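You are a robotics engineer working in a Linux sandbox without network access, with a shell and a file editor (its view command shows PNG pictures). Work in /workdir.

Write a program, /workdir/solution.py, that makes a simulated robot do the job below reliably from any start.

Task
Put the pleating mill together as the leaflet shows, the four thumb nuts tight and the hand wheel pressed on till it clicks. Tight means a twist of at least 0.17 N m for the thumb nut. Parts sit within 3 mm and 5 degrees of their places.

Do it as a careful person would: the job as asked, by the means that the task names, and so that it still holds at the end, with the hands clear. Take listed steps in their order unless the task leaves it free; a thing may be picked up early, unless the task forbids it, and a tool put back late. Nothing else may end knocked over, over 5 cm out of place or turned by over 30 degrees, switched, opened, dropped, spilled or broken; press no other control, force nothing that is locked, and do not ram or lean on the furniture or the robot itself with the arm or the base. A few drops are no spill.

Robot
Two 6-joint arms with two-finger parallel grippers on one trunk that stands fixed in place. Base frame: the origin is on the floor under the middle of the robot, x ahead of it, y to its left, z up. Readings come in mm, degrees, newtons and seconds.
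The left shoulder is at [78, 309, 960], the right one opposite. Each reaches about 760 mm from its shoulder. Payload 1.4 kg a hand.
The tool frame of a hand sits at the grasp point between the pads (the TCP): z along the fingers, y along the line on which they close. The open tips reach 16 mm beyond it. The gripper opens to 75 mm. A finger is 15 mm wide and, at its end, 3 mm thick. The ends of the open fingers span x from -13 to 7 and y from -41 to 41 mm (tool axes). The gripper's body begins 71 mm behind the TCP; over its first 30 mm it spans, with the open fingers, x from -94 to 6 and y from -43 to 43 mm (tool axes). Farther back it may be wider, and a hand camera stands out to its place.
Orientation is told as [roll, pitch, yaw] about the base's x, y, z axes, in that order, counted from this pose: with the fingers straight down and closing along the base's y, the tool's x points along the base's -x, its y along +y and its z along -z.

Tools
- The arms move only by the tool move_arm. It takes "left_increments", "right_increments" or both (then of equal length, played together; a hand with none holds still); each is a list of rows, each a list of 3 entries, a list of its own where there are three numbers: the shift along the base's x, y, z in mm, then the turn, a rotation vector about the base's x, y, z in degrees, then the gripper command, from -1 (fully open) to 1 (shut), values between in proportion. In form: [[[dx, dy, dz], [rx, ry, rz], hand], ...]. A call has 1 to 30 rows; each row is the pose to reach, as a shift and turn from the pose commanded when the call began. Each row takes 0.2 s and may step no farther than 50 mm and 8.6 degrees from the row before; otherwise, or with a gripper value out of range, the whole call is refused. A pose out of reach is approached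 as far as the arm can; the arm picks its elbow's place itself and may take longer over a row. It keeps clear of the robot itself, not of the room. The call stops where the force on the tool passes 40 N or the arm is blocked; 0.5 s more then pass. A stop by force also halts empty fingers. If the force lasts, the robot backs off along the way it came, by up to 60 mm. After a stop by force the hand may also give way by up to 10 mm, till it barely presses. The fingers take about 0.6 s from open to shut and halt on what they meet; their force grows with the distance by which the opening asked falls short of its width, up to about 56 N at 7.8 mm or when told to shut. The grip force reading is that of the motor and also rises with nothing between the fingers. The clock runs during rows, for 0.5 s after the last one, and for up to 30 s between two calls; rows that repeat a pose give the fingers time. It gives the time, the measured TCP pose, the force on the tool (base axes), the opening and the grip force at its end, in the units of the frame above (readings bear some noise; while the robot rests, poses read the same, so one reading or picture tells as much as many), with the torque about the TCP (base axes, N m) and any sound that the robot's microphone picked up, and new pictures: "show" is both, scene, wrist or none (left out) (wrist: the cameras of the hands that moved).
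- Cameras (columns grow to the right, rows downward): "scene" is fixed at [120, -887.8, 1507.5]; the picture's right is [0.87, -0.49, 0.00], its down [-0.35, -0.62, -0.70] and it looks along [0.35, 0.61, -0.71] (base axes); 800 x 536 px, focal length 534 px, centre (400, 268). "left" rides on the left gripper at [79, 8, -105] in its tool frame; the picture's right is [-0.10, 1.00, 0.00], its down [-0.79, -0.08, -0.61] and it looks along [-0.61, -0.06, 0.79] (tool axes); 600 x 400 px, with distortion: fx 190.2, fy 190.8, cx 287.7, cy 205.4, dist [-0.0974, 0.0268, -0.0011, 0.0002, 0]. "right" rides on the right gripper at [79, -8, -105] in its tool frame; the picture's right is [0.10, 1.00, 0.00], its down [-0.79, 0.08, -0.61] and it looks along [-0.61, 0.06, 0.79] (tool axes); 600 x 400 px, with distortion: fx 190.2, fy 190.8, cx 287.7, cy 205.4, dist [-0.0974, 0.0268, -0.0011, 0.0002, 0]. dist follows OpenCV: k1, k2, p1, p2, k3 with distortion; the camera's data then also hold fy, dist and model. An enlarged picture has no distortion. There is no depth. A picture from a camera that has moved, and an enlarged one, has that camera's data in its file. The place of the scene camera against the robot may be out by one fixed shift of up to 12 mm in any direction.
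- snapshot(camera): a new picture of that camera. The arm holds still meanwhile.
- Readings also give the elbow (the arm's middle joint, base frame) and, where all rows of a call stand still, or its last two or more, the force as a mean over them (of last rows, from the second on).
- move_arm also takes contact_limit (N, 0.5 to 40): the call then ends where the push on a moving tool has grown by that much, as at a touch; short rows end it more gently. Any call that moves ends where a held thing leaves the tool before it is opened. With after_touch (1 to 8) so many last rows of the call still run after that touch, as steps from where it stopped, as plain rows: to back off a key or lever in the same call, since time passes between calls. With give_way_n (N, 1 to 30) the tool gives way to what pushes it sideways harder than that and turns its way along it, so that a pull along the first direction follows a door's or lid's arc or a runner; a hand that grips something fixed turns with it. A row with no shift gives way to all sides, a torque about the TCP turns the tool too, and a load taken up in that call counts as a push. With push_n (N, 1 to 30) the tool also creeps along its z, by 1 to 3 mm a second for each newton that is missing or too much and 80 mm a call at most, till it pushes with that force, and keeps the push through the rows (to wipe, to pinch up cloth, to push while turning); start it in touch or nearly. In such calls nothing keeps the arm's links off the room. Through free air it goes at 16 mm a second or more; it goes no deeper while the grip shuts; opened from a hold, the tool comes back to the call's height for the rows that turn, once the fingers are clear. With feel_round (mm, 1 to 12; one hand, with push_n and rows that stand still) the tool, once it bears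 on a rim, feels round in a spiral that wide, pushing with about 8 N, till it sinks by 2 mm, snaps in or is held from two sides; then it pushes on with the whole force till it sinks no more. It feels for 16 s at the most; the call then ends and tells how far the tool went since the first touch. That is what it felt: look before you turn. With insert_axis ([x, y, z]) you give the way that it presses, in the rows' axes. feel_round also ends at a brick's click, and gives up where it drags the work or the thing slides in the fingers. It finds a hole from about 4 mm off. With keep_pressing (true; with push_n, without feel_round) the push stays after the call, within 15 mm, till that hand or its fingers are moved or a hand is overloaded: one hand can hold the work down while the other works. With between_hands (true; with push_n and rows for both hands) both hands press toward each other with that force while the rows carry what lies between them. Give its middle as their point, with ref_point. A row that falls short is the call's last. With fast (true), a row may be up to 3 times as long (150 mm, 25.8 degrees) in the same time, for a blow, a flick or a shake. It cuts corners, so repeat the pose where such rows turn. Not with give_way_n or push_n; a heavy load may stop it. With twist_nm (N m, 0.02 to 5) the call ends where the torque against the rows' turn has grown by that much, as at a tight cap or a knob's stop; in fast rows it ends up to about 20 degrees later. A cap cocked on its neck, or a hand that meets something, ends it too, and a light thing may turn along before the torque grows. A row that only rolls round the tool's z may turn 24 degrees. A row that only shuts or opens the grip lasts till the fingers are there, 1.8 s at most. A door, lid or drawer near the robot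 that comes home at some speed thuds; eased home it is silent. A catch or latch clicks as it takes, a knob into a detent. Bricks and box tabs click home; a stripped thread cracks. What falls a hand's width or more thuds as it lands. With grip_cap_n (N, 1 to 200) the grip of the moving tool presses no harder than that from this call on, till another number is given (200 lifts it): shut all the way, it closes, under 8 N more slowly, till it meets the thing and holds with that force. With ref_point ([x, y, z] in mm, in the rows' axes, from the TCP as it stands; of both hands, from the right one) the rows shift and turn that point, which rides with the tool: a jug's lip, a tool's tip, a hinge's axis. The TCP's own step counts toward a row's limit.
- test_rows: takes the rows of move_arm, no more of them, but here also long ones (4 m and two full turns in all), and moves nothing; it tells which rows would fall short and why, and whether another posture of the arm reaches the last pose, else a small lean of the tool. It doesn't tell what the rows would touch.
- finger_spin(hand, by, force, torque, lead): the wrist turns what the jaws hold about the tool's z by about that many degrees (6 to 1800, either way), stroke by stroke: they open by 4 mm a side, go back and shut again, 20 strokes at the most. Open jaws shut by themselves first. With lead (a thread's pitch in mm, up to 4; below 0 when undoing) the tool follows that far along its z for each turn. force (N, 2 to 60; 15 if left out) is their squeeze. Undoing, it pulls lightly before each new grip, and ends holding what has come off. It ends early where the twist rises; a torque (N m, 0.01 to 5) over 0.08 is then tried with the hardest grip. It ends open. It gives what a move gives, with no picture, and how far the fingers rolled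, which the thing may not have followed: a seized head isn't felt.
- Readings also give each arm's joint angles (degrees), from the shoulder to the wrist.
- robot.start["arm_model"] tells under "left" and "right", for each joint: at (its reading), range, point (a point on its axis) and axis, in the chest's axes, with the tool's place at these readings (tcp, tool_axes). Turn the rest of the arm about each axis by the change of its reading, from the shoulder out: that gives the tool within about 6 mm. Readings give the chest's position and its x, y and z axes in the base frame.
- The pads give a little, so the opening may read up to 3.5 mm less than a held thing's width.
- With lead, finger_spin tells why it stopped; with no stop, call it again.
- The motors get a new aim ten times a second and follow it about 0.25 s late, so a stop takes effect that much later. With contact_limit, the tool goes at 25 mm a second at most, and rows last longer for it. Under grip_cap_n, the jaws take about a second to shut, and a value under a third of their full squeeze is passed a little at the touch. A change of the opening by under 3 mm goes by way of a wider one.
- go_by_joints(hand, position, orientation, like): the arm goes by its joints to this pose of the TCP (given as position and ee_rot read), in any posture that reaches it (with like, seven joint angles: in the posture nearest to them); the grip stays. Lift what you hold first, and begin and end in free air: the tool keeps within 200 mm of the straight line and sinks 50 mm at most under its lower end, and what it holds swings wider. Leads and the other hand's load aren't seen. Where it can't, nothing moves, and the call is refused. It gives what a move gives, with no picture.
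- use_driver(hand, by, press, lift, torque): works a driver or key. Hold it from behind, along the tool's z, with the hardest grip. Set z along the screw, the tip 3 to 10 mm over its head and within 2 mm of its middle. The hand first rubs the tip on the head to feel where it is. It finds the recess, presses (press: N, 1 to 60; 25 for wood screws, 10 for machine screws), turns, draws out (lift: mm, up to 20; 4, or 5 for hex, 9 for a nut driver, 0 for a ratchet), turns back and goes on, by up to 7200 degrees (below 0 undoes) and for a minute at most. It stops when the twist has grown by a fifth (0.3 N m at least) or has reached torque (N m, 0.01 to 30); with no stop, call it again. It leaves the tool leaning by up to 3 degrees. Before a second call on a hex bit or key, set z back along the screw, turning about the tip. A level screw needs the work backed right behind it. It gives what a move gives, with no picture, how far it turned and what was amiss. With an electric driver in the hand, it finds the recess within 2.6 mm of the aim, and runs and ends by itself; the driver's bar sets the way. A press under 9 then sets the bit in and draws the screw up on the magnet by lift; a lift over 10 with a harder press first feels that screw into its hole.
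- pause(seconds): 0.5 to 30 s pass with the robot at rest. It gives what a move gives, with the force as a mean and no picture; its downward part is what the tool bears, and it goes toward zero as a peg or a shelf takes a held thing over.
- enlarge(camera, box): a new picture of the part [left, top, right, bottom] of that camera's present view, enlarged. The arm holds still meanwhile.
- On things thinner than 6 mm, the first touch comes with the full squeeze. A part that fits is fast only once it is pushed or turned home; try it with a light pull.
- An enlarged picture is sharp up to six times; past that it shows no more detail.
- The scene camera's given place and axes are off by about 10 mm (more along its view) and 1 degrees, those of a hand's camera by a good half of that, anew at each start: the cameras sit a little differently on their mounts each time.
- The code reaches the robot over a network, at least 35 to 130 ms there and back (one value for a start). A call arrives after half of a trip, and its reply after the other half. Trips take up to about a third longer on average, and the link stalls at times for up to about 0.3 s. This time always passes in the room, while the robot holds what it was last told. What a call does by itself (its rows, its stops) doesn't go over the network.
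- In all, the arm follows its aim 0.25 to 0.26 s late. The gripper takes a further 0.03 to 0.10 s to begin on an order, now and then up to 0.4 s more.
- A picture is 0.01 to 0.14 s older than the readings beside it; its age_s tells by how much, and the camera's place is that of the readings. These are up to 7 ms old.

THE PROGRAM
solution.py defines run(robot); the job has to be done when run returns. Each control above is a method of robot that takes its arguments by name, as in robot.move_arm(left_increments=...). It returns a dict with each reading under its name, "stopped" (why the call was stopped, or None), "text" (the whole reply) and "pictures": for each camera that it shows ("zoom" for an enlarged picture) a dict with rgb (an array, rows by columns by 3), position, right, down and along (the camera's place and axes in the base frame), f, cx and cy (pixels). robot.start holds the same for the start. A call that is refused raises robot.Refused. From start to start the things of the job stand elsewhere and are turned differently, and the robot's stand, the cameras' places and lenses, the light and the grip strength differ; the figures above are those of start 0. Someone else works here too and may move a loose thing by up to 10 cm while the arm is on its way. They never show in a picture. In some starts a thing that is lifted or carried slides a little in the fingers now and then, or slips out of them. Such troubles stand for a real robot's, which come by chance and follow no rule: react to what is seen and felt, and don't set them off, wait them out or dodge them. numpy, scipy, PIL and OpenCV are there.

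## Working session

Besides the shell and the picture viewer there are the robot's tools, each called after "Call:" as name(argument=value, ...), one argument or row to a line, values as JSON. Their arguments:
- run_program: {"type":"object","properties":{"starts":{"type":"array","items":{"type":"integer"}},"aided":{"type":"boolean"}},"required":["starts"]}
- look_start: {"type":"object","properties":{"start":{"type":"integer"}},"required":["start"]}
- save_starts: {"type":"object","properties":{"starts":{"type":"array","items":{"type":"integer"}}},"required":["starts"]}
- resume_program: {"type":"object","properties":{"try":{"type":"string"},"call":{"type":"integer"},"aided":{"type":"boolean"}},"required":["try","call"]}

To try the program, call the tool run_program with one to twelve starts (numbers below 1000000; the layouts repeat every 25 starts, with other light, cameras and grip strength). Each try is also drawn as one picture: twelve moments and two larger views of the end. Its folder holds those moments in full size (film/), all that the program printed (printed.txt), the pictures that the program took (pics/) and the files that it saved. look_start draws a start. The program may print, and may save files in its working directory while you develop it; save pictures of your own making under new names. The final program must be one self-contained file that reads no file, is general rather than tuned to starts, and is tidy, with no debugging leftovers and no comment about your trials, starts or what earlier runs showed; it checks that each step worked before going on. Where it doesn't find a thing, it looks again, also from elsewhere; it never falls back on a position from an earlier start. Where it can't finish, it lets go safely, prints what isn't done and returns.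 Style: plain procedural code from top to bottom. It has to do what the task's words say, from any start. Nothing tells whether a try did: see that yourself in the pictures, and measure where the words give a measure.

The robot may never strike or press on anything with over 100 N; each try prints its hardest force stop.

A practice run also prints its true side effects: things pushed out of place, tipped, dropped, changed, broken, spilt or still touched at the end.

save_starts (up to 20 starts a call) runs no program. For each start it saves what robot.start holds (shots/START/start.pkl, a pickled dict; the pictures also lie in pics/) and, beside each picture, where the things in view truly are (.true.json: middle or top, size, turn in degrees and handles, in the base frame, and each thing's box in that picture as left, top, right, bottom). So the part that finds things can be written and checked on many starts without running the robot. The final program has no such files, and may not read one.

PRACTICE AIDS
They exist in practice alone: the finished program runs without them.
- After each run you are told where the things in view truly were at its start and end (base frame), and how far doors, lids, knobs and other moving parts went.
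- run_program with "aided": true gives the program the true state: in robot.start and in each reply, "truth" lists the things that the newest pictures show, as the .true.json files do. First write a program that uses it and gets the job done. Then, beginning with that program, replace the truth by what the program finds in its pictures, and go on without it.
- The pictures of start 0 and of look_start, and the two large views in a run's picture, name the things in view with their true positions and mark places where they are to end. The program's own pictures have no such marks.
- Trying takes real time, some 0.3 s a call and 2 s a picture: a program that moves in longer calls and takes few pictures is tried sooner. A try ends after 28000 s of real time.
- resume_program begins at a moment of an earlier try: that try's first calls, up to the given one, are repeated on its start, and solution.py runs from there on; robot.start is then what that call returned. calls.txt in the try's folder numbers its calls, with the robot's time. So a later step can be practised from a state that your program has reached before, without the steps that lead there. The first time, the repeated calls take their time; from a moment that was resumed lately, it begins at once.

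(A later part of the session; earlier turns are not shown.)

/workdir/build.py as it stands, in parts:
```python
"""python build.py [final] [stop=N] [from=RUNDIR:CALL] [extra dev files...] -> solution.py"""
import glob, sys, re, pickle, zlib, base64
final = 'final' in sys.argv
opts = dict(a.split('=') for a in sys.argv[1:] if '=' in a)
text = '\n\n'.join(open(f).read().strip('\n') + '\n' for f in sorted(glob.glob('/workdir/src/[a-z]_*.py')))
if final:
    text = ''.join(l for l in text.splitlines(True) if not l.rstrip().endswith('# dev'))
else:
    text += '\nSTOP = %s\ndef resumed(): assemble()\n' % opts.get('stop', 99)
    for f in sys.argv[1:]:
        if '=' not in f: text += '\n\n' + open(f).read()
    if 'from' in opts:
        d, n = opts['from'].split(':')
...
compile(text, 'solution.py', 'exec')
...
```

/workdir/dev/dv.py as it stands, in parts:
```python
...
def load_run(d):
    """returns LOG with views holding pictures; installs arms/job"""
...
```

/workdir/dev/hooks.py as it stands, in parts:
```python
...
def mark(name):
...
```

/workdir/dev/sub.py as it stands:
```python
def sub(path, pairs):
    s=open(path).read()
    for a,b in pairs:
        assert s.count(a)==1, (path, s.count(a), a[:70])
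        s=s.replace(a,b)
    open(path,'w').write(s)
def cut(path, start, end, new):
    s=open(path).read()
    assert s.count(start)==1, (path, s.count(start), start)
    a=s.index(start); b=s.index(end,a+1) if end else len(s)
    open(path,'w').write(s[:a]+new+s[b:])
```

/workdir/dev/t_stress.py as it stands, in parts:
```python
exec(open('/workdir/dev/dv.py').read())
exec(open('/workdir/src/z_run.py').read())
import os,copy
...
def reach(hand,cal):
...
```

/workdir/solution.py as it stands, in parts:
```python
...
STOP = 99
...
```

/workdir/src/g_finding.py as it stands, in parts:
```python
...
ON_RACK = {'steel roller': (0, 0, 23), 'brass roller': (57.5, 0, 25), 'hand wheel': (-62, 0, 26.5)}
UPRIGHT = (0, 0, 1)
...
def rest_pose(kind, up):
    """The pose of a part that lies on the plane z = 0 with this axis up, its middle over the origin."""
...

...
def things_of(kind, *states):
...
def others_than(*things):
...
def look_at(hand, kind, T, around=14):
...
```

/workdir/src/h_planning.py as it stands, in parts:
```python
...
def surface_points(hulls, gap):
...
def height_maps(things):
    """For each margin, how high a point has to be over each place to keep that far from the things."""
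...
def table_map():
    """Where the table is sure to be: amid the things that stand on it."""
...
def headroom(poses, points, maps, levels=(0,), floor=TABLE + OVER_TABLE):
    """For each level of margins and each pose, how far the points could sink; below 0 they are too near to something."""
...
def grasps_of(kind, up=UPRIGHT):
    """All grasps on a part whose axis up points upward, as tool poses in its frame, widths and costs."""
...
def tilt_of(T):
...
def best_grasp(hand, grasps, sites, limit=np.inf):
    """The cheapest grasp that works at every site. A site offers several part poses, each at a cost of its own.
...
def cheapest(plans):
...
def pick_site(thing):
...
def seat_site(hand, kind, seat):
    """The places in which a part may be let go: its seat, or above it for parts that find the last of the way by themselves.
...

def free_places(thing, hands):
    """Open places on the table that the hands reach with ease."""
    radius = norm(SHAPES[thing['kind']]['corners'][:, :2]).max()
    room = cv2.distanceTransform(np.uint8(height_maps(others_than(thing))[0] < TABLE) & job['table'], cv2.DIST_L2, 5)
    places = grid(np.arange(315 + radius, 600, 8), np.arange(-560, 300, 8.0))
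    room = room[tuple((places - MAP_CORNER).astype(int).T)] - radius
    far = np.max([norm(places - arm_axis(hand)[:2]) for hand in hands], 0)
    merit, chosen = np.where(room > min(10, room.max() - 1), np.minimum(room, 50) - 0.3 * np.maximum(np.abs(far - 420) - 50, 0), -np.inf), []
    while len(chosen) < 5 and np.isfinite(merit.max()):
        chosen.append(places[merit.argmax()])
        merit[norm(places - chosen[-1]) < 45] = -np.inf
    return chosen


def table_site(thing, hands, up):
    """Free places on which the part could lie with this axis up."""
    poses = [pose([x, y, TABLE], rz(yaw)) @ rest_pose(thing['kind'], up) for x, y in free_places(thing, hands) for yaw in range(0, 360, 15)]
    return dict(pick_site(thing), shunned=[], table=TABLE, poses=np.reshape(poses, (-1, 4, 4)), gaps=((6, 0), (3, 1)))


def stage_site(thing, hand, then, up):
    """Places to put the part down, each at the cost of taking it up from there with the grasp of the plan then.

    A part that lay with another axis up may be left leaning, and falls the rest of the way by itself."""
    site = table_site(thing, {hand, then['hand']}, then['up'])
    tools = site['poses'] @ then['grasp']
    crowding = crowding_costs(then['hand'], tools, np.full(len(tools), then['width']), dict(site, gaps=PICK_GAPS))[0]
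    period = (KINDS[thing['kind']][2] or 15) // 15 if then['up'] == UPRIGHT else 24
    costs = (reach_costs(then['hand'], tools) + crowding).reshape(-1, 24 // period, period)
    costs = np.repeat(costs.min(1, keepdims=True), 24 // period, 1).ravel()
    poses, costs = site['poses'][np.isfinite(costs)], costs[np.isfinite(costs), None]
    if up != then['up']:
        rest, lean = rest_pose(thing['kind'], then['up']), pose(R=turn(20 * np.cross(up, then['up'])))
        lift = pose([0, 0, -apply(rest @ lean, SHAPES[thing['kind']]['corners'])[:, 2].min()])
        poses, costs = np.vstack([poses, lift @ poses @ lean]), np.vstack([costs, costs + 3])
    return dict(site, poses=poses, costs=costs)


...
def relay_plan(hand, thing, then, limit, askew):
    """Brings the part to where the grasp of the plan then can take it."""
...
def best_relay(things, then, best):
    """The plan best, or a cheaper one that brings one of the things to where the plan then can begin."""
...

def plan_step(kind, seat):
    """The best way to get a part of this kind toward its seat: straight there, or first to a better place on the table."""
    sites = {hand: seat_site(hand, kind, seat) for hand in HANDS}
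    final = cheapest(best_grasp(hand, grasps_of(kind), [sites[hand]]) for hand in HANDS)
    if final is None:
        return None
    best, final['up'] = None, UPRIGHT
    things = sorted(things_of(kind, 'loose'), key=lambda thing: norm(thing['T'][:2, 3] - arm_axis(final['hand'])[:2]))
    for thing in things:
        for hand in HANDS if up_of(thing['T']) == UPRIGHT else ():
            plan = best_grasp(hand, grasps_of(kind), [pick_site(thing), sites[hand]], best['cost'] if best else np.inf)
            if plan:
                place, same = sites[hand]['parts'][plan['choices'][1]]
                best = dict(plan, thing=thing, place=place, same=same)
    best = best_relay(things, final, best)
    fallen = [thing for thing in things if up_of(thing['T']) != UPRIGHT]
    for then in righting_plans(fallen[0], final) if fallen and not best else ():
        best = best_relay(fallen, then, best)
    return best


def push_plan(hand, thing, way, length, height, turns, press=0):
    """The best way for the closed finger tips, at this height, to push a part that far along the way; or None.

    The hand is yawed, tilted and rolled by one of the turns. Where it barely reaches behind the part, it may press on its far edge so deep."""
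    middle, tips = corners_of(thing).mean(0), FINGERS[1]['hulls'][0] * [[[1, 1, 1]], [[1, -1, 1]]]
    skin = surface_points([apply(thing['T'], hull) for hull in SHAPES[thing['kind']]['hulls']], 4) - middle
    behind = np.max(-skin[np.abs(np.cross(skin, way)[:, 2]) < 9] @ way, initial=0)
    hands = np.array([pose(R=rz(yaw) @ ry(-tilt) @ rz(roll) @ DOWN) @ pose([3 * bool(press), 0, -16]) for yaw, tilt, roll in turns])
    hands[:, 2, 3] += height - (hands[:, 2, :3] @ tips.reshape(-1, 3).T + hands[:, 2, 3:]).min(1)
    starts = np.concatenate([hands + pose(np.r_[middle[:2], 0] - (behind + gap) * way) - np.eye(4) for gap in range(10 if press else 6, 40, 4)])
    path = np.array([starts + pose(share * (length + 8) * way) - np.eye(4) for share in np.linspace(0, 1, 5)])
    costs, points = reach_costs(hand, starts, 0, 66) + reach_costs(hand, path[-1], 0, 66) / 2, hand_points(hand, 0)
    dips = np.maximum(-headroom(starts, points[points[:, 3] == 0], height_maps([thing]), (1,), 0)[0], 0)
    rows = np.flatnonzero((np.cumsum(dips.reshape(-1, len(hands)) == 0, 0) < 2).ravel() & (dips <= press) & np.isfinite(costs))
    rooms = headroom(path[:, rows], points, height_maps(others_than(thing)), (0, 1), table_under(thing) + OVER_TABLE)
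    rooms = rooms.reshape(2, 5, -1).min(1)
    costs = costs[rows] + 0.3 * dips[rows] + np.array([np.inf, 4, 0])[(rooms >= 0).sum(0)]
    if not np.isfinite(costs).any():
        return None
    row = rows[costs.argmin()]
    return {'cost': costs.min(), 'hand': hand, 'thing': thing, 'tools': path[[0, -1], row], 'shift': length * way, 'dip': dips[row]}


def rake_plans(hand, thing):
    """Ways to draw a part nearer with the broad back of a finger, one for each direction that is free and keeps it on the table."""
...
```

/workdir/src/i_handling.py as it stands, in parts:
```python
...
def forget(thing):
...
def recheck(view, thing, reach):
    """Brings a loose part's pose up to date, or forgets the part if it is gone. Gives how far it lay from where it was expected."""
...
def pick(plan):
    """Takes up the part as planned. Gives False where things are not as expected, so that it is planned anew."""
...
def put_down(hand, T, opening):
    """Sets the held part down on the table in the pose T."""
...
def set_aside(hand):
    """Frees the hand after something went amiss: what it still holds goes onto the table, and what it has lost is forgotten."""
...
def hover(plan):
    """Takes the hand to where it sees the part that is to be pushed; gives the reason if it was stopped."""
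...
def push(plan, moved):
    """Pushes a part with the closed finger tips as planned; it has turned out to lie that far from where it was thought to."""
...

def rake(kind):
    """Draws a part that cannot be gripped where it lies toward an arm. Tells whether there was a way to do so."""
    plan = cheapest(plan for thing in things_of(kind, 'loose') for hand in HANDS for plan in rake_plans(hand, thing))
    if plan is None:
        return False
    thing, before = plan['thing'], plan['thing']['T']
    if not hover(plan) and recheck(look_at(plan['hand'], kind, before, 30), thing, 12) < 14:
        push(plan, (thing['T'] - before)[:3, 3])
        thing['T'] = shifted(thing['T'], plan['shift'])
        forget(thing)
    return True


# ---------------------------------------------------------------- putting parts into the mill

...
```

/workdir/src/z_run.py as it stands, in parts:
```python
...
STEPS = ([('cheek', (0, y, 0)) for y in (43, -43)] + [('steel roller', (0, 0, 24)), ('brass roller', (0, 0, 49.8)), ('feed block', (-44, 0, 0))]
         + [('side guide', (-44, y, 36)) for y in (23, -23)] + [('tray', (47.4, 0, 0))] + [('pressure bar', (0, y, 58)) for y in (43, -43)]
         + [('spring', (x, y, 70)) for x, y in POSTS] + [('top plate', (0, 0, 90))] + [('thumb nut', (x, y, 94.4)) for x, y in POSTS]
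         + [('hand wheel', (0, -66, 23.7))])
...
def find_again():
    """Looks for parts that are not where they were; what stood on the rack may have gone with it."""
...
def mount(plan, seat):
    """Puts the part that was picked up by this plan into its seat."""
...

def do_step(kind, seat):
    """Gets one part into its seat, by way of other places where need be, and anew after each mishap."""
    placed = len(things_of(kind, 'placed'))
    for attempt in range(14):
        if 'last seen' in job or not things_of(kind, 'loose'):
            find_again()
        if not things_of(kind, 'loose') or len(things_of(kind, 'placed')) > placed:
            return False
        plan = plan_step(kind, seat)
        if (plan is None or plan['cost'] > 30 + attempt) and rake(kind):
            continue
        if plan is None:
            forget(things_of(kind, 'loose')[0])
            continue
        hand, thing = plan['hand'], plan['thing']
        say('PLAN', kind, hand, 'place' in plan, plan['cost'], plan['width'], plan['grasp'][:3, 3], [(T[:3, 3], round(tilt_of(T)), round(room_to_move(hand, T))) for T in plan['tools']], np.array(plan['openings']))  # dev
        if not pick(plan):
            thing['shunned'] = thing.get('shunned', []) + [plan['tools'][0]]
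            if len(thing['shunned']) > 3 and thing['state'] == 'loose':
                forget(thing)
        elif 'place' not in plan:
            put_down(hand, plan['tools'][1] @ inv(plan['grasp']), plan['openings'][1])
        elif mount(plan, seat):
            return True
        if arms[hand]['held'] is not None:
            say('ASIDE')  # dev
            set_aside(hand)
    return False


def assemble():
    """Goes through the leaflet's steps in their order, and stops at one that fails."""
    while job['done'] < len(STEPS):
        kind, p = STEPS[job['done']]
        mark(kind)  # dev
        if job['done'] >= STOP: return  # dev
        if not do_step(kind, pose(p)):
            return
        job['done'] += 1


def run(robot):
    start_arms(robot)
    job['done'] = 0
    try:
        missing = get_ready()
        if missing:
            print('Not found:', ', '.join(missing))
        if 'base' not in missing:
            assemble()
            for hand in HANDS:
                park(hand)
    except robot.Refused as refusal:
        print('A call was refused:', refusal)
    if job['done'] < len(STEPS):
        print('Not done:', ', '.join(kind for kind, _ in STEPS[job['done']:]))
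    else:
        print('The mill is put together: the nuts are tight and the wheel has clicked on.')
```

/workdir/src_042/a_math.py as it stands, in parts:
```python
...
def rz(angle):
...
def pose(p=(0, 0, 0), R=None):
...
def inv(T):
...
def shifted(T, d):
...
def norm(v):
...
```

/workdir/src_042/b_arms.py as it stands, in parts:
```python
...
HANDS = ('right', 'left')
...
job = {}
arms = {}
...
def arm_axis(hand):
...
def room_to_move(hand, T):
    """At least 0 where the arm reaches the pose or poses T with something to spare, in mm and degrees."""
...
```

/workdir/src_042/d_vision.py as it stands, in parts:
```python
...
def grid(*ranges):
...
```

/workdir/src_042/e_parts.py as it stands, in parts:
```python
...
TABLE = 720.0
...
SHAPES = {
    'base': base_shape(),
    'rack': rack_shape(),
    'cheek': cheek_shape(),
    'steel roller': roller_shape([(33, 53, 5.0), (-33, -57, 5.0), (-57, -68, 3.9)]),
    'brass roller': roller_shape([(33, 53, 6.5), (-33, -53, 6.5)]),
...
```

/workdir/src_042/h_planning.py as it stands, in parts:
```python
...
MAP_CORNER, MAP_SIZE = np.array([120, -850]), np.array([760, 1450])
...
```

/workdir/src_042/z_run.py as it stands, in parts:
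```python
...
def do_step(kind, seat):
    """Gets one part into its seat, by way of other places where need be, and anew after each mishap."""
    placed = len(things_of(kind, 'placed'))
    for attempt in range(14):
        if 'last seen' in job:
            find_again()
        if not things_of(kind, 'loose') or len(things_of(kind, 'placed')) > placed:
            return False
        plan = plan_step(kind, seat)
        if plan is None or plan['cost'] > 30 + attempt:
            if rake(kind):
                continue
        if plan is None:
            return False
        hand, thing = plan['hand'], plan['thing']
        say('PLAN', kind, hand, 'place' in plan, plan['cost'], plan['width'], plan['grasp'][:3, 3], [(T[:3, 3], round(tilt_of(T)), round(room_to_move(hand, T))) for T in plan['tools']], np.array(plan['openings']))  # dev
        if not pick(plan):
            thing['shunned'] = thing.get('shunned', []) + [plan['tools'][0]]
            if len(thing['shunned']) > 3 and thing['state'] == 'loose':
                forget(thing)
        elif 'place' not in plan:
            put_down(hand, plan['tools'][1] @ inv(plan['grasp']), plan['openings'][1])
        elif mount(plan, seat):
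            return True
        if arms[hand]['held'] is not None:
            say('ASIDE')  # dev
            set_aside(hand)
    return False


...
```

```bash
cd /workdir && cat > /tmp/e.py <<'EOF'
exec(open('dev/sub.py').read())
sub('src/h_planning.py',[
('''def plan_step(kind, seat):
    """The best way to get a part of this kind toward its seat: straight there, or first to a better place on the table."""
    sites = {hand: seat_site(hand, kind, seat) for hand in HANDS}
    final = cheapest(best_grasp(hand, grasps_of(kind), [sites[hand]]) for hand in HANDS)
    if final is None:
        return None
    best, final['up'] = None, UPRIGHT
''','''def seating_plan(kind, seat):
    """The sites of a seat for both hands, and the grasp that suits it best or None."""
    sites = {hand: seat_site(hand, kind, seat) for hand in HANDS}
    final = cheapest(best_grasp(hand, grasps_of(kind), [sites[hand]]) for hand in HANDS)
    return sites, final and dict(final, up=UPRIGHT)


def plan_step(kind, seat):
    """The best way to get a part of this kind toward its seat: straight there, or first to a better place on the table."""
    (sites, final), best = seating_plan(kind, seat), None
    if final is None:
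        return None
'''),
('''def push_plan(hand, thing,''','''def early_plan(thing, seat, built):
    """A way to move a part from behind the mill, if it will be hard to get at once the parts built are in; or None."""
    near = [min(norm(T[:2, 3] - arm_axis(hand)[:2]) for hand in HANDS) for T in (thing['T'], job['mill'])]
    if near[0] < near[1] or norm((thing['T'] - job['mill'])[:2, 3]) > 250:
        return None
    final = seating_plan(thing['kind'], seat)[1]
    now, things = final and best_relay([thing], final, None), job['things']
    job['things'] = things + built
    later = now and best_relay([thing], final, None)
    job['things'] = things
    say('early', thing['kind'], thing['T'][:2, 3], now and now['cost'], later and later['cost'])  # dev
    return now if not later or later['cost'] > now['cost'] + 3.5 else None


def push_plan(hand, thing,'''),
])
cut('src/z_run.py','def do_step(kind, seat):','def run(robot):','''def carry_out(plan, seat):
    """Picks the part up and takes it to its seat or to the table as planned; the hand ends empty. Tells whether the part is seated."""
    hand, thing = plan['hand'], plan['thing']
    say('PLAN', thing['kind'], hand, 'place' in plan, plan['cost'], plan['width'], plan['grasp'][:3, 3], [(T[:3, 3], round(tilt_of(T)), round(room_to_move(hand, T))) for T in plan['tools']], np.array(plan['openings']))  # dev
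    if not pick(plan):
        thing['shunned'] = thing.get('shunned', []) + [plan['tools'][0]]
        if len(thing['shunned']) > 3 and thing['state'] == 'loose':
            forget(thing)
    elif 'place' not in plan:
        put_down(hand, plan['tools'][1] @ inv(plan['grasp']), plan['openings'][1])
    elif mount(plan, seat):
        return True
    if arms[hand]['held'] is not None:
        say('ASIDE')  # dev
        set_aside(hand)
    return False


def bring_out():
    """Moves parts that the growing mill would shut off to open places, while it is still bare."""
    for kind, last in {kind: k for k, (kind, _) in enumerate(STEPS)}.items():
        built = [{'kind': other, 'T': job['mill'] @ pose(p), 'state': 'placed'} for other, p in STEPS[:last]]
        for thing in things_of(kind, 'loose') * (kind not in ON_RACK):
            plan = early_plan(thing, pose(STEPS[last][1]), built)
            if plan:
                carry_out(plan, None)
            if 'last seen' in job:
                find_again()


def do_step(kind, seat):
    """Gets one part into its seat, by way of other places where need be, and anew after each mishap."""
    placed = len(things_of(kind, 'placed'))
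    for attempt in range(14):
        if 'last seen' in job or not things_of(kind, 'loose'):
            find_again()
        if not things_of(kind, 'loose') or len(things_of(kind, 'placed')) > placed:
            return False
        plan = plan_step(kind, seat)
        if (plan is None or plan['cost'] > 30 + attempt) and rake(kind):
            continue
        if plan is None:
            forget(things_of(kind, 'loose')[0])
        elif carry_out(plan, seat):
            return True
    return False


def assemble():
    """Goes through the leaflet's steps in their order, and stops at one that fails."""
    while job['done'] < len(STEPS):
        kind, p = STEPS[job['done']]
        mark(kind)  # dev
        if job['done'] >= STOP: return  # dev
        if not do_step(kind, pose(p)):
            return
        job['done'] += 1


''')
sub('src/z_run.py',[("            assemble()\n","            bring_out()\n            assemble()\n")])
EOF
python /tmp/e.py && cat > dev/t_early.py <<'EOF'
import sys; args=sys.argv[1:]; sys.argv=['x','rank']
exec(open('/workdir/dev/t_stress.py').read().split("if sys.argv[1]=='rank'")[0])
worst={h:sorted(S,key=lambda s:reach(h,s[2][h])) for h in HANDS}
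def say(*a):
    if a[0]=='early': notes.append('%s %s %s/%s'%(a[1],a[2].round(),a[3] and round(a[3],1),a[4] and round(a[4],1)))
def carry_out(plan,seat): notes.append('MOVE to %s'%plan['tools'][1][:2,3].round()); plan['thing']['T']=plan['tools'][1]@inv(plan['grasp'])
for k in map(int,args):
    s=[s for s in S if s[1]==k and len(s[3]['things'])==22][-1]
    for h in HANDS: arms[h]=dict(s[2][h],held=None)
    job.update(copy.deepcopy(s[3])); job['table']=table_map(); notes=[]; t=time.time()
    bring_out(); print(k,'%.0fs'%(time.time()-t),'; '.join(notes),flush=True)
EOF
export OMP_NUM_THREADS=1 OPENBLAS_NUM_THREADS=1; (python dev/t_early.py 0 1 2 3 4 5 6 7 8 9 > /tmp/s1.txt 2>&1 & python dev/t_early.py 10 11 12 13 14 15 16 17 18 19 > /tmp/s2.txt 2>&1; wait); cat /tmp/s1.txt /tmp/s2.txt | cut -c1-330
```

```text
0 10s cheek [640. -13.] 15.1/15.1; cheek [ 667. -289.] 11.9/11.9; side guide [542.  24.] 8.8/8.8; thumb nut [ 673. -105.] 18.0/None; MOVE to [409. -82.]
1 6s side guide [479. -12.] 10.0/10.0; pressure bar [ 654. -209.] 16.2/18.6; pressure bar [554. -45.] 10.1/10.1; spring [534.  60.] 6.9/6.9
2 9s feed block [482.  33.] 5.6/5.6; side guide [627.  -9.] 14.9/14.9; pressure bar [704. -91.] 26.5/None; MOVE to [ 505. -502.]; spring [457. -38.] 5.6/5.6; thumb nut [547. -68.] 7.3/7.3
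3 6s cheek [ 649. -111.] 7.6/7.6; pressure bar [576. 118.] 10.9/10.9; spring [550.  34.] 7.0/7.0; thumb nut [646. -39.] 12.0/16.1; MOVE to [360. -20.]
4 9s tray [642. -73.] 11.8/11.8; pressure bar [608. 133.] 17.3/17.3; spring [703. 130.] 14.3/14.3; spring [600. 204.] 7.8/7.8
5 9s cheek [613.  66.] 7.2/7.2; cheek [665. -57.] 14.9/14.9; pressure bar [556.   5.] 14.2/15.7; spring [460. -16.] 5.7/5.7; thumb nut [ 562. -249.] 6.6/7.4
6 6s cheek [677. -39.] 15.2/15.2; side guide [506.  77.] 10.5/10.5; thumb nut [ 659. -135.] 10.6/10.6
7 5s cheek [605. -55.] 11.5/11.5; pressure bar [ 672. -146.] 18.0/18.0; pressure bar [690.   7.] 22.2/22.2; spring [568. 156.] 6.6/6.6
8 7s cheek [675. -72.] 15.6/15.6; spring [583.  84.] 7.0/7.0; spring [647.   1.] 12.2/12.2; thumb nut [ 617. -207.] 9.2/9.2
9 7s cheek [ 687. -151.] 12.4/12.4; side guide [661.  37.] 13.3/13.3; spring [648. -27.] 11.5/13.8; thumb nut [575.  23.] 9.4/9.4; thumb nut [ 549. -194.] 6.3/7.5
10 8s tray [ 672. -158.] 11.3/11.3; pressure bar [663.  82.] None/None; spring [543. 102.] 6.7/6.7; thumb nut [ 579. -188.] 7.7/7.7; thumb nut [545.  32.] 8.0/8.0
11 5s cheek [561.  30.] 8.6/8.6; pressure bar [631.  52.] 21.5/21.5
12 6s cheek [651. -72.] 13.4/13.4; pressure bar [584.  23.] 11.8/11.8; spring [511.  44.] 6.5/6.5; spring [554. 133.] 5.9/5.9
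13 6s side guide [508.  25.] 8.4/8.4; pressure bar [ 677. -133.] 17.1/17.1; pressure bar [578. -31.] 12.6/12.6; spring [492. -21.] 5.9/5.9; thumb nut [ 560. -226.] 6.2/7.2
14 5s side guide [612. 105.] 12.2/12.2; spring [642.   2.] 12.7/12.7; thumb nut [628.  44.] 16.8/18.8
15 4s cheek [661. 138.] 13.9/13.9; pressure bar [663. -50.] 19.4/19.4
16 4s pressure bar [639. 136.] 16.7/17.7; spring [667. 193.] 10.1/10.1
17 8s feed block [616. 155.] 6.7/6.7; tray [ 652. -124.] 12.4/12.4; pressure bar [665.  52.] 20.2/20.2
18 6s cheek [ 671. -102.] 10.1/10.1; cheek [631. 128.] 7.4/7.4; side guide [585. 233.] 10.2/10.2; pressure bar [662.  41.] 20.0/20.0; thumb nut [ 604. -142.] 16.7/16.7
19 4s side guide [562. -34.] 9.8/9.8; spring [ 562. -264.] 5.6/5.6; spring [537.  61.] 6.9/6.9; thumb nut [480. -34.] 6.3/7.9
```

```bash
cd /workdir && cat > /tmp/e.py <<'EOF'
exec(open('dev/sub.py').read())
cut('src/z_run.py','def bring_out():','def do_step(kind, seat):','''def bring_out():
    """Moves parts that the growing mill would shut off to open places, while it is still bare."""
    for kind, last in {kind: k for k, (kind, _) in enumerate(STEPS) if kind not in ON_RACK}.items():
        built = [{'kind': other, 'T': job['mill'] @ pose(p), 'state': 'placed'} for other, p in STEPS[:last]]
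        for attempt in range(3):
            if 'last seen' in job:
                find_again()
            plan = cheapest([early_plan(thing, pose(STEPS[last][1]), built) for thing in things_of(kind, 'loose')])
            if plan is None:
                break
            carry_out(plan, None)


''')
EOF
python /tmp/e.py && cat > dev/x_roll.py <<'EOF'
# harness: both rollers go by way of the table
_plan_step = plan_step
FORCED = set()
def plan_step(kind, seat):
    things = things_of(kind, 'loose')
    if 'roller' in kind and not things[0].get('relays') and kind not in FORCED:
        return best_relay(things, seating_plan(kind, seat)[1], None)
    if 'roller' in kind: FORCED.add(kind)
    return _plan_step(kind, seat)
EOF
python build.py stop=4 dev/x_roll.py
```

```text
2516 lines
```

Call:
run_program(
  starts=[13,302,305,300],
  aided=true,
)

```text
start 13: the program ran to its end; ended at 416 s after 244 calls; force stops 0; side effects: none; picture: runs/044_start13/film.png
truly, at the start (base frame, mm): steel roller middle [559.0, -377.0, 743.0], turned 21.0 degrees; brass roller middle [612.0, -354.0, 745.0], turned 16.0 degrees; slotted cheek middle [615.0, 170.0, 749.0], turned -155.0 degrees; pressure bar middle [678.0, -132.0, 726.0], turned -28.0 degrees; side guide middle [453.0, 233.0, 728.0], turned 44.0 degrees; slotted cheek middle [692.0, 236.0, 749.0], turned -99.0 degrees; pressure bar middle [578.0, -28.0, 726.0], turned -111.0 degrees; side guide middle [508.0, 27.0, 728.0], turned 111.0 degrees; feed block middle [486.0, 100.0, 738.0], turned 160.0 degrees; catch tray middle [374.0, -395.0, 731.0], turned 5.0 degrees; top plate middle [416.0, -532.0, 732.0], turned -131.0 degrees; die spring middle [388.0, 249.0, 730.0], turned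 115.0 degrees; die spring middle [361.0, -102.0, 730.0], turned 101.0 degrees; die spring middle [323.0, -3.0, 730.0], turned 72.0 degrees; die spring middle [492.0, -18.0, 730.0], turned -156.0 degrees; hand wheel middle [496.0, -387.0, 747.0], turned 127.0 degrees
truly, at the end (base frame, mm): steel roller middle [559.0, -377.0, 743.0], turned 21.0 degrees; brass roller middle [612.0, -354.0, 745.0], turned 16.0 degrees; slotted cheek middle [505.0, -87.0, 761.0], turned 90.0 degrees; pressure bar middle [678.0, -132.0, 726.0], turned -28.0 degrees; side guide middle [453.0, 233.0, 728.0], turned 44.0 degrees; slotted cheek middle [504.0, -174.0, 761.0], turned 90.0 degrees; pressure bar middle [578.0, -28.0, 726.0], turned -111.0 degrees; side guide middle [508.0, 27.0, 728.0], turned 111.0 degrees; feed block middle [486.0, 100.0, 738.0], turned 160.0 degrees; catch tray middle [374.0, -395.0, 731.0], turned 5.0 degrees; top plate middle [416.0, -532.0, 732.0], turned -131.0 degrees; die spring middle [388.0, 249.0, 730.0], turned 115.0 degrees; die spring middle [361.0, -102.0, 730.0], turned 101.0 degrees; die spring middle [323.0, -3.0, 730.0], turned 72.0 degrees; die spring middle [492.0, -18.0, 730.0], turned -156.0 degrees; hand wheel middle [496.0, -387.0, 747.0], turned 127.0 degrees
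Not done: steel roller, brass roller, feed block, side guide, side guide, tray, pressure bar, pressure bar, spring, spring, spring, spring, top plate, thumb nut, thumb nut, thumb nut, thumb nut, hand wheel
wall 487 cpu 105 views 99

start 302: the program ran to its end; ended at 344 s after 225 calls; force stops 0; side effects: none; picture: runs/044_start302/film.png
truly, at the start (base frame, mm): steel roller middle [556.0, -385.0, 743.0], turned 9.0 degrees; brass roller middle [612.0, -373.0, 745.0], turned 4.0 degrees; slotted cheek middle [357.0, -249.0, 749.0], turned -86.0 degrees; pressure bar middle [346.0, -162.0, 726.0], turned 47.0 degrees; side guide middle [626.0, -6.0, 728.0], turned 20.0 degrees; slotted cheek middle [393.0, -62.0, 749.0], turned 60.0 degrees; pressure bar middle [703.0, -88.0, 726.0], turned 16.0 degrees; side guide middle [477.0, 208.0, 728.0], turned -123.0 degrees; feed block middle [479.0, 35.0, 738.0], turned -139.0 degrees; catch tray middle [602.0, -589.0, 731.0], turned 78.0 degrees; top plate middle [410.0, -562.0, 732.0], turned -28.0 degrees; die spring middle [455.0, -36.0, 730.0], turned 98.0 degrees; die spring middle [527.0, 102.0, 730.0], turned 115.0 degrees; die spring middle [382.0, 5.0, 730.0], turned 175.0 degrees; die spring middle [340.0, 88.0, 730.0], turned -164.0 degrees; hand wheel middle [493.0, -382.0, 747.0], turned 115.0 degrees
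truly, at the end (base frame, mm): steel roller middle [506.0, -187.0, 756.0], turned 0.0 degrees; brass roller middle [505.0, -180.0, 782.0], turned 180.0 degrees; slotted cheek middle [505.0, -223.0, 761.0], turned -90.0 degrees; pressure bar middle [346.0, -162.0, 726.0], turned 47.0 degrees; side guide middle [626.0, -6.0, 728.0], turned 20.0 degrees; slotted cheek middle [505.0, -137.0, 761.0], turned 90.0 degrees; pressure bar middle [703.0, -88.0, 726.0], turned 16.0 degrees; side guide middle [477.0, 208.0, 728.0], turned -123.0 degrees; feed block middle [479.0, 35.0, 738.0], turned -139.0 degrees; catch tray middle [602.0, -589.0, 731.0], turned 78.0 degrees; top plate middle [410.0, -562.0, 732.0], turned -28.0 degrees; die spring middle [455.0, -36.0, 730.0], turned 98.0 degrees; die spring middle [527.0, 102.0, 730.0], turned 115.0 degrees; die spring middle [382.0, 5.0, 730.0], turned 175.0 degrees; die spring middle [340.0, 88.0, 730.0], turned -164.0 degrees; hand wheel middle [492.0, -382.0, 747.0], turned -176.0 degrees
Not done: feed block, side guide, side guide, tray, pressure bar, pressure bar, spring, spring, spring, spring, top plate, thumb nut, thumb nut, thumb nut, thumb nut, hand wheel
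wall 411 cpu 53 views 95

start 305: the program ran to its end; ended at 403 s after 261 calls; force stops 0; side effects: none; picture: runs/044_start305/film.png
truly, at the start (base frame, mm): steel roller middle [547.0, -386.0, 743.0], turned -14.0 degrees; brass roller middle [603.0, -398.0, 745.0], turned -19.0 degrees; slotted cheek middle [666.0, -57.0, 749.0], turned -180.0 degrees; pressure bar middle [556.0, 7.0, 726.0], turned -1.0 degrees; side guide middle [416.0, 218.0, 728.0], turned 173.0 degrees; slotted cheek middle [614.0, 68.0, 749.0], turned 91.0 degrees; pressure bar middle [499.0, 143.0, 726.0], turned -38.0 degrees; side guide middle [515.0, 249.0, 728.0], turned -26.0 degrees; feed block middle [597.0, 181.0, 738.0], turned -24.0 degrees; catch tray middle [551.0, -547.0, 731.0], turned 85.0 degrees; top plate middle [373.0, -540.0, 732.0], turned -97.0 degrees; die spring middle [459.0, -15.0, 730.0], turned -176.0 degrees; die spring middle [481.0, -260.0, 730.0], turned 101.0 degrees; die spring middle [354.0, 160.0, 730.0], turned -179.0 degrees; die spring middle [399.0, 60.0, 730.0], turned -59.0 degrees; hand wheel middle [490.0, -358.0, 747.0], turned 92.0 degrees
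truly, at the end (base frame, mm): steel roller middle [506.0, -136.0, 756.0], turned 0.0 degrees; brass roller middle [505.0, -129.0, 782.0], turned 0.0 degrees; slotted cheek middle [505.0, -173.0, 761.0], turned 90.0 degrees; pressure bar middle [556.0, 7.0, 726.0], turned -1.0 degrees; side guide middle [416.0, 218.0, 728.0], turned 173.0 degrees; slotted cheek middle [506.0, -87.0, 761.0], turned 90.0 degrees; pressure bar middle [499.0, 143.0, 726.0], turned -38.0 degrees; side guide middle [515.0, 249.0, 728.0], turned -26.0 degrees; feed block middle [597.0, 181.0, 738.0], turned -24.0 degrees; catch tray middle [551.0, -547.0, 731.0], turned 85.0 degrees; top plate middle [373.0, -540.0, 732.0], turned -97.0 degrees; die spring middle [459.0, -15.0, 730.0], turned -176.0 degrees; die spring middle [481.0, -260.0, 730.0], turned 101.0 degrees; die spring middle [354.0, 160.0, 730.0], turned -179.0 degrees; die spring middle [399.0, 60.0, 730.0], turned -59.0 degrees; hand wheel middle [490.0, -358.0, 747.0], turned -19.0 degrees
Not done: feed block, side guide, side guide, tray, pressure bar, pressure bar, spring, spring, spring, spring, top plate, thumb nut, thumb nut, thumb nut, thumb nut, hand wheel
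wall 467 cpu 53 views 100

start 300: the program ran to its end; ended at 359 s after 242 calls; force stops 0; side effects: none; picture: runs/044_start300/film.png
truly, at the start (base frame, mm): steel roller middle [501.0, -353.0, 743.0], turned -16.0 degrees; brass roller middle [557.0, -366.0, 745.0], turned -21.0 degrees; slotted cheek middle [637.0, -11.0, 749.0], turned -7.0 degrees; pressure bar middle [405.0, 146.0, 726.0], turned -106.0 degrees; side guide middle [538.0, 26.0, 728.0], turned 81.0 degrees; slotted cheek middle [667.0, -287.0, 749.0], turned -125.0 degrees; pressure bar middle [534.0, 195.0, 726.0], turned 101.0 degrees; side guide middle [496.0, -46.0, 728.0], turned 127.0 degrees; feed block middle [630.0, 142.0, 738.0], turned 72.0 degrees; catch tray middle [523.0, -493.0, 731.0], turned 77.0 degrees; top plate middle [452.0, -626.0, 732.0], turned -73.0 degrees; die spring middle [386.0, 17.0, 730.0], turned -152.0 degrees; die spring middle [403.0, 99.0, 730.0], turned -146.0 degrees; die spring middle [427.0, -217.0, 730.0], turned 162.0 degrees; die spring middle [453.0, 198.0, 730.0], turned 54.0 degrees; hand wheel middle [445.0, -323.0, 747.0], turned 91.0 degrees
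truly, at the end (base frame, mm): steel roller middle [501.0, -353.0, 743.0], turned -16.0 degrees; brass roller middle [557.0, -366.0, 745.0], turned -21.0 degrees; slotted cheek middle [555.0, -223.0, 761.0], turned -90.0 degrees; pressure bar middle [405.0, 146.0, 726.0], turned -106.0 degrees; side guide middle [538.0, 26.0, 728.0], turned 81.0 degrees; slotted cheek middle [555.0, -137.0, 761.0], turned -90.0 degrees; pressure bar middle [534.0, 195.0, 726.0], turned 101.0 degrees; side guide middle [496.0, -46.0, 728.0], turned 127.0 degrees; feed block middle [630.0, 142.0, 738.0], turned 72.0 degrees; catch tray middle [523.0, -493.0, 731.0], turned 77.0 degrees; top plate middle [452.0, -626.0, 732.0], turned -73.0 degrees; die spring middle [386.0, 17.0, 730.0], turned -152.0 degrees; die spring middle [403.0, 99.0, 730.0], turned -146.0 degrees; die spring middle [427.0, -217.0, 730.0], turned 162.0 degrees; die spring middle [453.0, 198.0, 730.0], turned 54.0 degrees; hand wheel middle [445.0, -323.0, 747.0], turned 91.0 degrees
Not done: steel roller, brass roller, feed block, side guide, side guide, tray, pressure bar, pressure bar, spring, spring, spring, spring, top plate, thumb nut, thumb nut, thumb nut, thumb nut, hand wheel
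wall 443 cpu 81 views 101
```

```bash
cd /workdir && for s in 13 300; do echo == $s; grep -v ' down \| mill \| held ' runs/044_start$s/say.txt | grep -A8 'MARK steel' | cut -c1-220; done; echo == 302;  grep -v ' down \| mill ' runs/044_start302/say.txt | grep -A14 'MARK steel' | cut -c1-220; grep -h 'early\|PLAN thumb\|PLAN pressure' runs/044_start302/say.txt runs/044_start300/say.txt | cut -c1-200; grep 'confirm cheek' runs/044_start305/say.txt | cut -c1-150
```

```text
== 13
 332 c190 v73 MARK steel roller
 332 c190 v73 forget steel roller [ 552.83 -370.85  743.9 ]
 340 c193 v74 candidate rack [ 550.97 -377.05  720.1 ] 0.23
 340 c194 v75 confirm rack [ 550.58 -372.47  720.69] (0, 0, 1) 15.45 0.41 [0.41 0.87 1.  ]
 340 c194 v75 forget steel roller [ 550.57 -372.46  743.69]
 346 c197 v76 candidate rack [ 551.93 -371.99  720.36] 0.41
 346 c198 v77 confirm rack [ 551.21 -371.64  720.53] (0, 0, 1) 15.66 0.41 [0.21 0.85 0.97]
 346 c198 v77 forget steel roller [ 551.18 -371.64  743.53]
 351 c201 v78 candidate rack [ 551.4  -372.24  720.57] 0.43
== 300
 287 c188 v75 MARK steel roller
 287 c188 v75 forget steel roller [ 498.33 -347.14  744.69]
 293 c191 v76 candidate rack [ 498.62 -347.17  720.43] 0.51
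 293 c192 v77 confirm rack [ 498.36 -346.94  722.08] (0, 0, 1) -21.08 0.47 [0.47 0.88 1.  ]
 293 c192 v77 forget steel roller [ 498.33 -346.93  745.08]
 298 c195 v78 candidate rack [ 498.85 -345.79  720.41] 0.51
 298 c196 v79 confirm rack [ 498.61 -345.49  722.07] (0, 0, 1) -20.75 0.46 [0.46 0.86 1.  ]
 298 c196 v79 forget steel roller [ 498.58 -345.49  745.07]
 303 c199 v80 candidate rack [ 498.7 -346.3  720.4] 0.50
== 302
 207 c138 v64 MARK steel roller
 207 c138 v64 PLAN steel roller right False 12.06 25.40 [  0.   -10.88   8.46] [(array([ 554.04, -388.72,  751.99]), 4, 22), (array([ 527.97, -508.73,  740.94]), 4, 23)] [45.4 37.4]
 215 c141 v65 recheck steel roller [ 2.03 -2.67 -1.34  0.02 -0.    0.43] 0.65 [0.65 0.9  1.  ]
 215 c141 v65 recheck brass roller [ 1.63 -2.33 -2.94  0.01 -0.    0.82] 0.55 [0.55 0.88 1.  ]
 215 c141 v65 recheck hand wheel [ 0.7  -3.83 -2.74 -0.   -0.    3.07] 0.59 [0.59 0.92 1.  ]
 217 c143 v66 recheck steel roller [-0.04  0.11 -0.81  0.   -0.    0.15] 0.63 [0.63 0.9  1.  ]
 219 c144 v66 at grasp [-0.53  1.62 -1.16 -0.17 -0.14 -0.15] [-1.6, 1.0, 2.3]
 220 c145 v66 shut 25.10 53.00
 222 c146 v66 lifted [ 1.03 -0.82 28.85]
 222 c147 v67 held 4 [-0.4  -0.34 -1.01  0.01 -0.56  0.08] 0.54
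 230 c150 v68 held 0 [ 0.07 -0.01 -0.16 -0.   -0.   -0.04] 0.52
 233 c152 v68 put [-1.08 -0.2  -2.18  0.22 -0.09 -0.38]
 235 c153 v68 opened [-0.49  0.02 -0.07]
 237 c154 v68 PLAN steel roller right True 9.23 25.40 [ 0.   -9.33  8.15] [(array([ 528.1 , -509.43,  740.63]), 12, 20), (array([ 504.97, -190.48,  762.75]), 22, 77)] [45.4 33.4]
 247 c157 v69 recheck steel roller [ 1.22 -1.06 -0.9   0.01  0.    0.86] 0.48 [0.63 1.   0.76]
 106 c75 v41 early feed block [481.62  33.37] 5.61 5.61
 106 c75 v41 early side guide [626.69  -8.79] 13.03 13.03
 106 c75 v41 early pressure bar [703.67 -90.71] 26.41 None
 106 c75 v41 PLAN pressure bar right False 26.41 70.00 [ 0.   -5.89 18.21] [(array([698.02, -92.3 , 737.69]), 48, 9), (array([ 484.19, -490.9 ,  738.21]), 48, 102)] [75. 75.]
 121 c78 v42 early pressure bar [708.16 -90.95] None None
 121 c78 v42 early spring [456.92 -38.36] 5.60 5.60
 121 c78 v42 early thumb nut [546.59 -68.04] 7.28 7.28
 103 c78 v41 early cheek [640.14 -13.25] 15.03 15.03
 103 c78 v41 early cheek [ 667.85 -289.  ] 11.86 11.86
 103 c78 v41 early side guide [541.48  24.02] 8.76 8.76
 103 c78 v41 early thumb nut [ 673.11 -104.6 ] 17.49 28.67
 103 c78 v41 PLAN thumb nut right False 17.49 23.20 [ 8.11  0.   19.01] [(array([ 664.99, -104.59,  738.9 ]), 44, 17), (array([408.96, -82.26, 739.01]), 44, 48)] [43.2 35.2]
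  79 c52 v24 confirm cheek [614.07  65.07 719.42] (0, 0, 1) 1.53 0.73 [0.78 1.   0.94]
  79 c53 v25 confirm cheek [665.67 -59.15 719.31] (0, 0, 1) 90.35 0.49 [0.58 1.   0.84]
```

```bash
cd /workdir && cat > /tmp/t.py <<'EOF'
exec(open('/workdir/dev/dv.py').read())
exec(open('/workdir/src/z_run.py').read())
def say(*a): pass
for r in ('13','300'):
    L=load_run('runs/044_start'+r)
    k=[k for k in sorted(L['states']) if L['states'][k][0]=='steel roller'][0]
    a,j=pickle.loads(L['states'][k][1]); arms.update(a); job.update(j)
    th=things_of('steel roller')[0]; final=seating_plan('steel roller',pose(STEPS[2][1]))[1]
    print(final['hand'],final['cost'],final['grasp'][:3,3],tilt_of(final['grasp']))
    room = cv2.distanceTransform(np.uint8(height_maps(others_than(th))[0] < TABLE) & job['table'], cv2.DIST_L2, 5)
    fp=free_places(th,{'right'}); print([(p,room[tuple((p-MAP_CORNER).astype(int))].round()) for p in fp])
    st=stage_site(th,'right',final,UPRIGHT); print(len(st['poses']),st['costs'].ravel())
    print(relay_plan('right',th,final,np.inf,False))
    print(plan_step('steel roller',pose(STEPS[2][1]))['cost'])
EOF
python /tmp/t.py
```

```text
right 9.396582951004053 [ 0.   -9.33  8.15] 11.999999999999988
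[(array([599.1,  80. ]), np.float32(81.0)), (array([599.1, 168. ]), np.float32(90.0))]
0 []
None
14.258562032229936
right 9.396582951004053 [ 0.   -9.33  8.15] 11.999999999999988
[(array([511.1, 104. ]), np.float32(71.0))]
0 []
None
9.704381450001943
```

```bash
cd /workdir && cat > /tmp/e.py <<'EOF'
exec(open('dev/sub.py').read())
cut('src/h_planning.py','def free_places(thing, hands):','def stage_site(thing, hand, then, up):','''def free_places(thing, hands):
    """The most open places on the table that the hands reach with ease; a long part may fit there in some directions only."""
    radius = norm(SHAPES[thing['kind']]['corners'][:, :2]).max()
    room = cv2.distanceTransform(np.uint8(height_maps(others_than(thing))[0] < TABLE) & job['table'], cv2.DIST_L2, 5)
    places = grid(np.arange(315 + radius, 600, 8), np.arange(-560, 300, 8.0))
    room = room[tuple((places - MAP_CORNER).astype(int).T)] - radius
    far = np.max([norm(places - arm_axis(hand)[:2]) for hand in hands], 0)
    merit, chosen = np.minimum(room, 50) - 15 * (room < 10) - 0.3 * np.maximum(np.abs(far - 420) - 50, 0), []
    merit[room < min(-0.4 * radius, room.max() - 1)] = -np.inf
    while len(chosen) < 6 and np.isfinite(merit.max()):
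        chosen.append(places[merit.argmax()])
        merit[norm(places - chosen[-1]) < 45] = -np.inf
    return chosen


def table_site(thing, hands, up):
    """Places on which the part could lie with this axis up, turned in steps of 15 degrees; those too near to something cannot be chosen."""
    poses = [pose([x, y, TABLE], rz(yaw)) @ rest_pose(thing['kind'], up) for x, y in free_places(thing, hands) for yaw in range(0, 360, 15)]
    site, skin = pick_site(thing), surface_points(SHAPES[thing['kind']]['hulls'], 6)
    free = headroom(poses, np.c_[skin, np.zeros(len(skin))], site['maps'], (3,), 0)[0] >= 0
    return dict(site, shunned=[], table=TABLE, poses=np.array(poses), costs=np.where(free, 0, np.inf)[:, None], gaps=((6, 0), (3, 1)))


''')
sub('src/h_planning.py',[
("    costs = np.repeat(costs.min(1, keepdims=True), 24 // period, 1).ravel()\n","    costs = np.repeat(costs.min(1, keepdims=True), 24 // period, 1).ravel() + site['costs'][:, 0]\n"),
('''    """A way to move a part from behind the mill, if it will be hard to get at once the parts built are in; or None."""''','''    """A way to lift or rake a part from behind the mill, if it will be hard to get at once the parts built are in; or None."""'''),
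('''    now, things = final and best_relay([thing], final, None), job['things']
    job['things'] = things + built
    later = now and best_relay([thing], final, None)
''','''    now, things = final and best_relay([thing], final, None), job['things']
    if now is None:
        return rake_plan([thing])
    job['things'] = things + built
    later = best_relay([thing], final, None)
'''),
("    return now if not later or later['cost']","    return now if later is None or later['cost']"),
])
s=open('src/h_planning.py').read()
a=s.index('def early_plan('); b=s.index('def push_plan(')
early=s[a:b]; s=s[:a]+s[b:]
s=s.rstrip('\n')+'''


def rake_plan(things):
    return cheapest(plan for thing in things for hand in HANDS for plan in rake_plans(hand, thing))


'''+early.rstrip('\n')+'\n'
open('src/h_planning.py','w').write(s)
cut('src/i_handling.py','def rake(kind):','# ---------------------------------------------------------------- putting parts into the mill','''def rake(plan):
    """Draws a part that cannot be gripped where it lies toward the arm; it is sought anew afterward."""
    thing, before = plan['thing'], plan['thing']['T']
    if not hover(plan) and recheck(look_at(plan['hand'], thing['kind'], before, 30), thing, 12) < 14:
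        push(plan, (thing['T'] - before)[:3, 3])
        thing['T'] = shifted(thing['T'], plan['shift'])
        forget(thing)


''')
sub('src/z_run.py',[
('''    """Picks the part up and takes it to its seat or to the table as planned; the hand ends empty. Tells whether the part is seated."""
    hand, thing = plan['hand'], plan['thing']
''','''    """Rakes the part, or takes it to its seat or to the table, as planned; the hand ends empty. Tells whether the part is seated."""
    hand, thing = plan['hand'], plan['thing']
    if 'shift' in plan:
        rake(plan)
        return False
'''),
('''        if (plan is None or plan['cost'] > 30 + attempt) and rake(kind):
            continue
''','''        if plan is None or plan['cost'] > 30 + attempt:
            plan = rake_plan(things_of(kind, 'loose')) or plan
'''),
("        for attempt in range(3):\n            if 'last seen'","        for attempt in range(5):\n            if 'last seen'"),
])
EOF
python /tmp/e.py && grep -n "table_site\|free_places" src/*.py | cut -c1-170 && python /tmp/t.py
```

```text
src/h_planning.py:297:def free_places(thing, hands):
src/h_planning.py:312:def table_site(thing, hands, up):
src/h_planning.py:314:    poses = [pose([x, y, TABLE], rz(yaw)) @ rest_pose(thing['kind'], up) for x, y in free_places(thing, hands) for yaw in range(0, 360, 15)]
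src/h_planning.py:324:    site = table_site(thing, {hand, then['hand']}, then['up'])
src/h_planning.py:393:        sites = {hand: [table_site(thing, {hand}, up), stage_site(thing, hand, final, up)] for hand in HANDS}
src/i_handling.py:194:        sites = [table_site(held, {hand}, up) for up in [UPRIGHT] + FALLEN.get(held['kind'], [])]
src/i_handling.py:203:        x, y = free_places(held, {hand})[0]
right 9.396582951004053 [ 0.   -9.33  8.15] 11.999999999999988
[(array([391.1,  40. ]), np.float32(70.0)), (array([ 511.1, -272. ]), np.float32(50.0)), (array([ 391.1, -312. ]), np.float32(59.0)), (array([391.1,  88. ]), np.float32(59.0)), (array([431.1,  16. ]), np.float32(52.0)), (array([599.1,  80. ]), np.float32(81.0))]
36 [0.3  0.3  0.3  0.3  0.58 0.89 0.3  0.3  0.3  0.3  0.3  0.3  0.3  0.3  0.3  0.3  0.3  0.3  0.3  0.3  0.3  0.3  0.31 0.41 0.59 2.46 0.51 0.36 0.3  0.3  0.3  0.3  0.3  1.3  0.3  0.3 ]
{'cost': np.float64(5.202707383784604), 'hand': 'right', 'grasp': array([[ 0.  ,  1.  ,  0.  ,  0.  ],
       [ 0.99,  0.  , -0.14, -9.77],
       [-0.14,  0.  , -0.99,  8.34],
       [ 0.  ,  0.  ,  0.  ,  1.  ]]), 'width': np.float64(25.4), 'choices': [np.int64(6), np.int64(3)], 'tools': [array([[  -0.27,    0.96,    0.04,  555.47],
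       [   0.95,    0.27,   -0.13, -380.25],
       [  -0.14,    0.  ,   -0.99,  752.25],
       [   0.  ,    0.  ,    0.  ,    1.  ]]), array([[ -0.7 ,   0.71,   0.1 , 392.7 ],
       [  0.7 ,   0.71,  -0.1 ,  38.39],
       [ -0.14,   0.  ,  -0.99, 740.82],
       [  0.  ,   0.  ,   0.  ,   1.  ]])], 'openings': [np.float64(45.4), np.float64(37.4)]}
12.599290334788657
right 9.396582951004053 [ 0.   -9.33  8.15] 11.999999999999988
[(array([ 439.1, -456. ]), np.float32(63.0)), (array([ 431.1, -504. ]), np.float32(56.0)), (array([439.1, -24. ]), np.float32(51.0)), (array([455.1,  40. ]), np.float32(62.0)), (array([ 407.1, -424. ]), np.float32(43.0)), (array([479.1,  80. ]), np.float32(61.0))]
43 [4.13 0.3  0.3  0.3  0.3  0.3  0.3  0.3  2.93 0.3  0.3  0.3  0.3  0.3  0.3  0.3  0.3  0.3  0.46 0.3  0.3  0.3  5.45 0.3  0.3  0.3  0.3  0.3  1.84 2.29 2.9  4.42 3.82 2.43 1.24 1.33 1.52 0.3  0.3
 0.3  0.3  0.3  0.3 ]
{'cost': np.float64(4.885615126152411), 'hand': 'right', 'grasp': array([[  0.  ,   1.  ,   0.  ,   0.  ],
       [  1.  ,   0.  ,   0.07, -13.12],
       [  0.07,   0.  ,  -1.  ,   8.46],
       [  0.  ,   0.  ,   0.  ,   1.  ]]), 'width': np.float64(25.4), 'choices': [np.int64(6), np.int64(9)], 'tools': [array([[   0.37,    0.93,    0.03,  493.44],
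       [   0.93,   -0.37,    0.07, -359.35],
       [   0.07,   -0.  ,   -1.  ,  753.1 ],
       [   0.  ,    0.  ,    0.  ,    1.  ]]), array([[  -0.5 ,   -0.87,   -0.03,  433.9 ],
       [  -0.86,    0.5 ,   -0.06, -499.14],
       [   0.07,    0.  ,   -1.  ,  740.94],
       [   0.  ,    0.  ,    0.  ,    1.  ]])], 'openings': [np.float64(45.4), np.float64(37.4)]}
9.704381450001943
```

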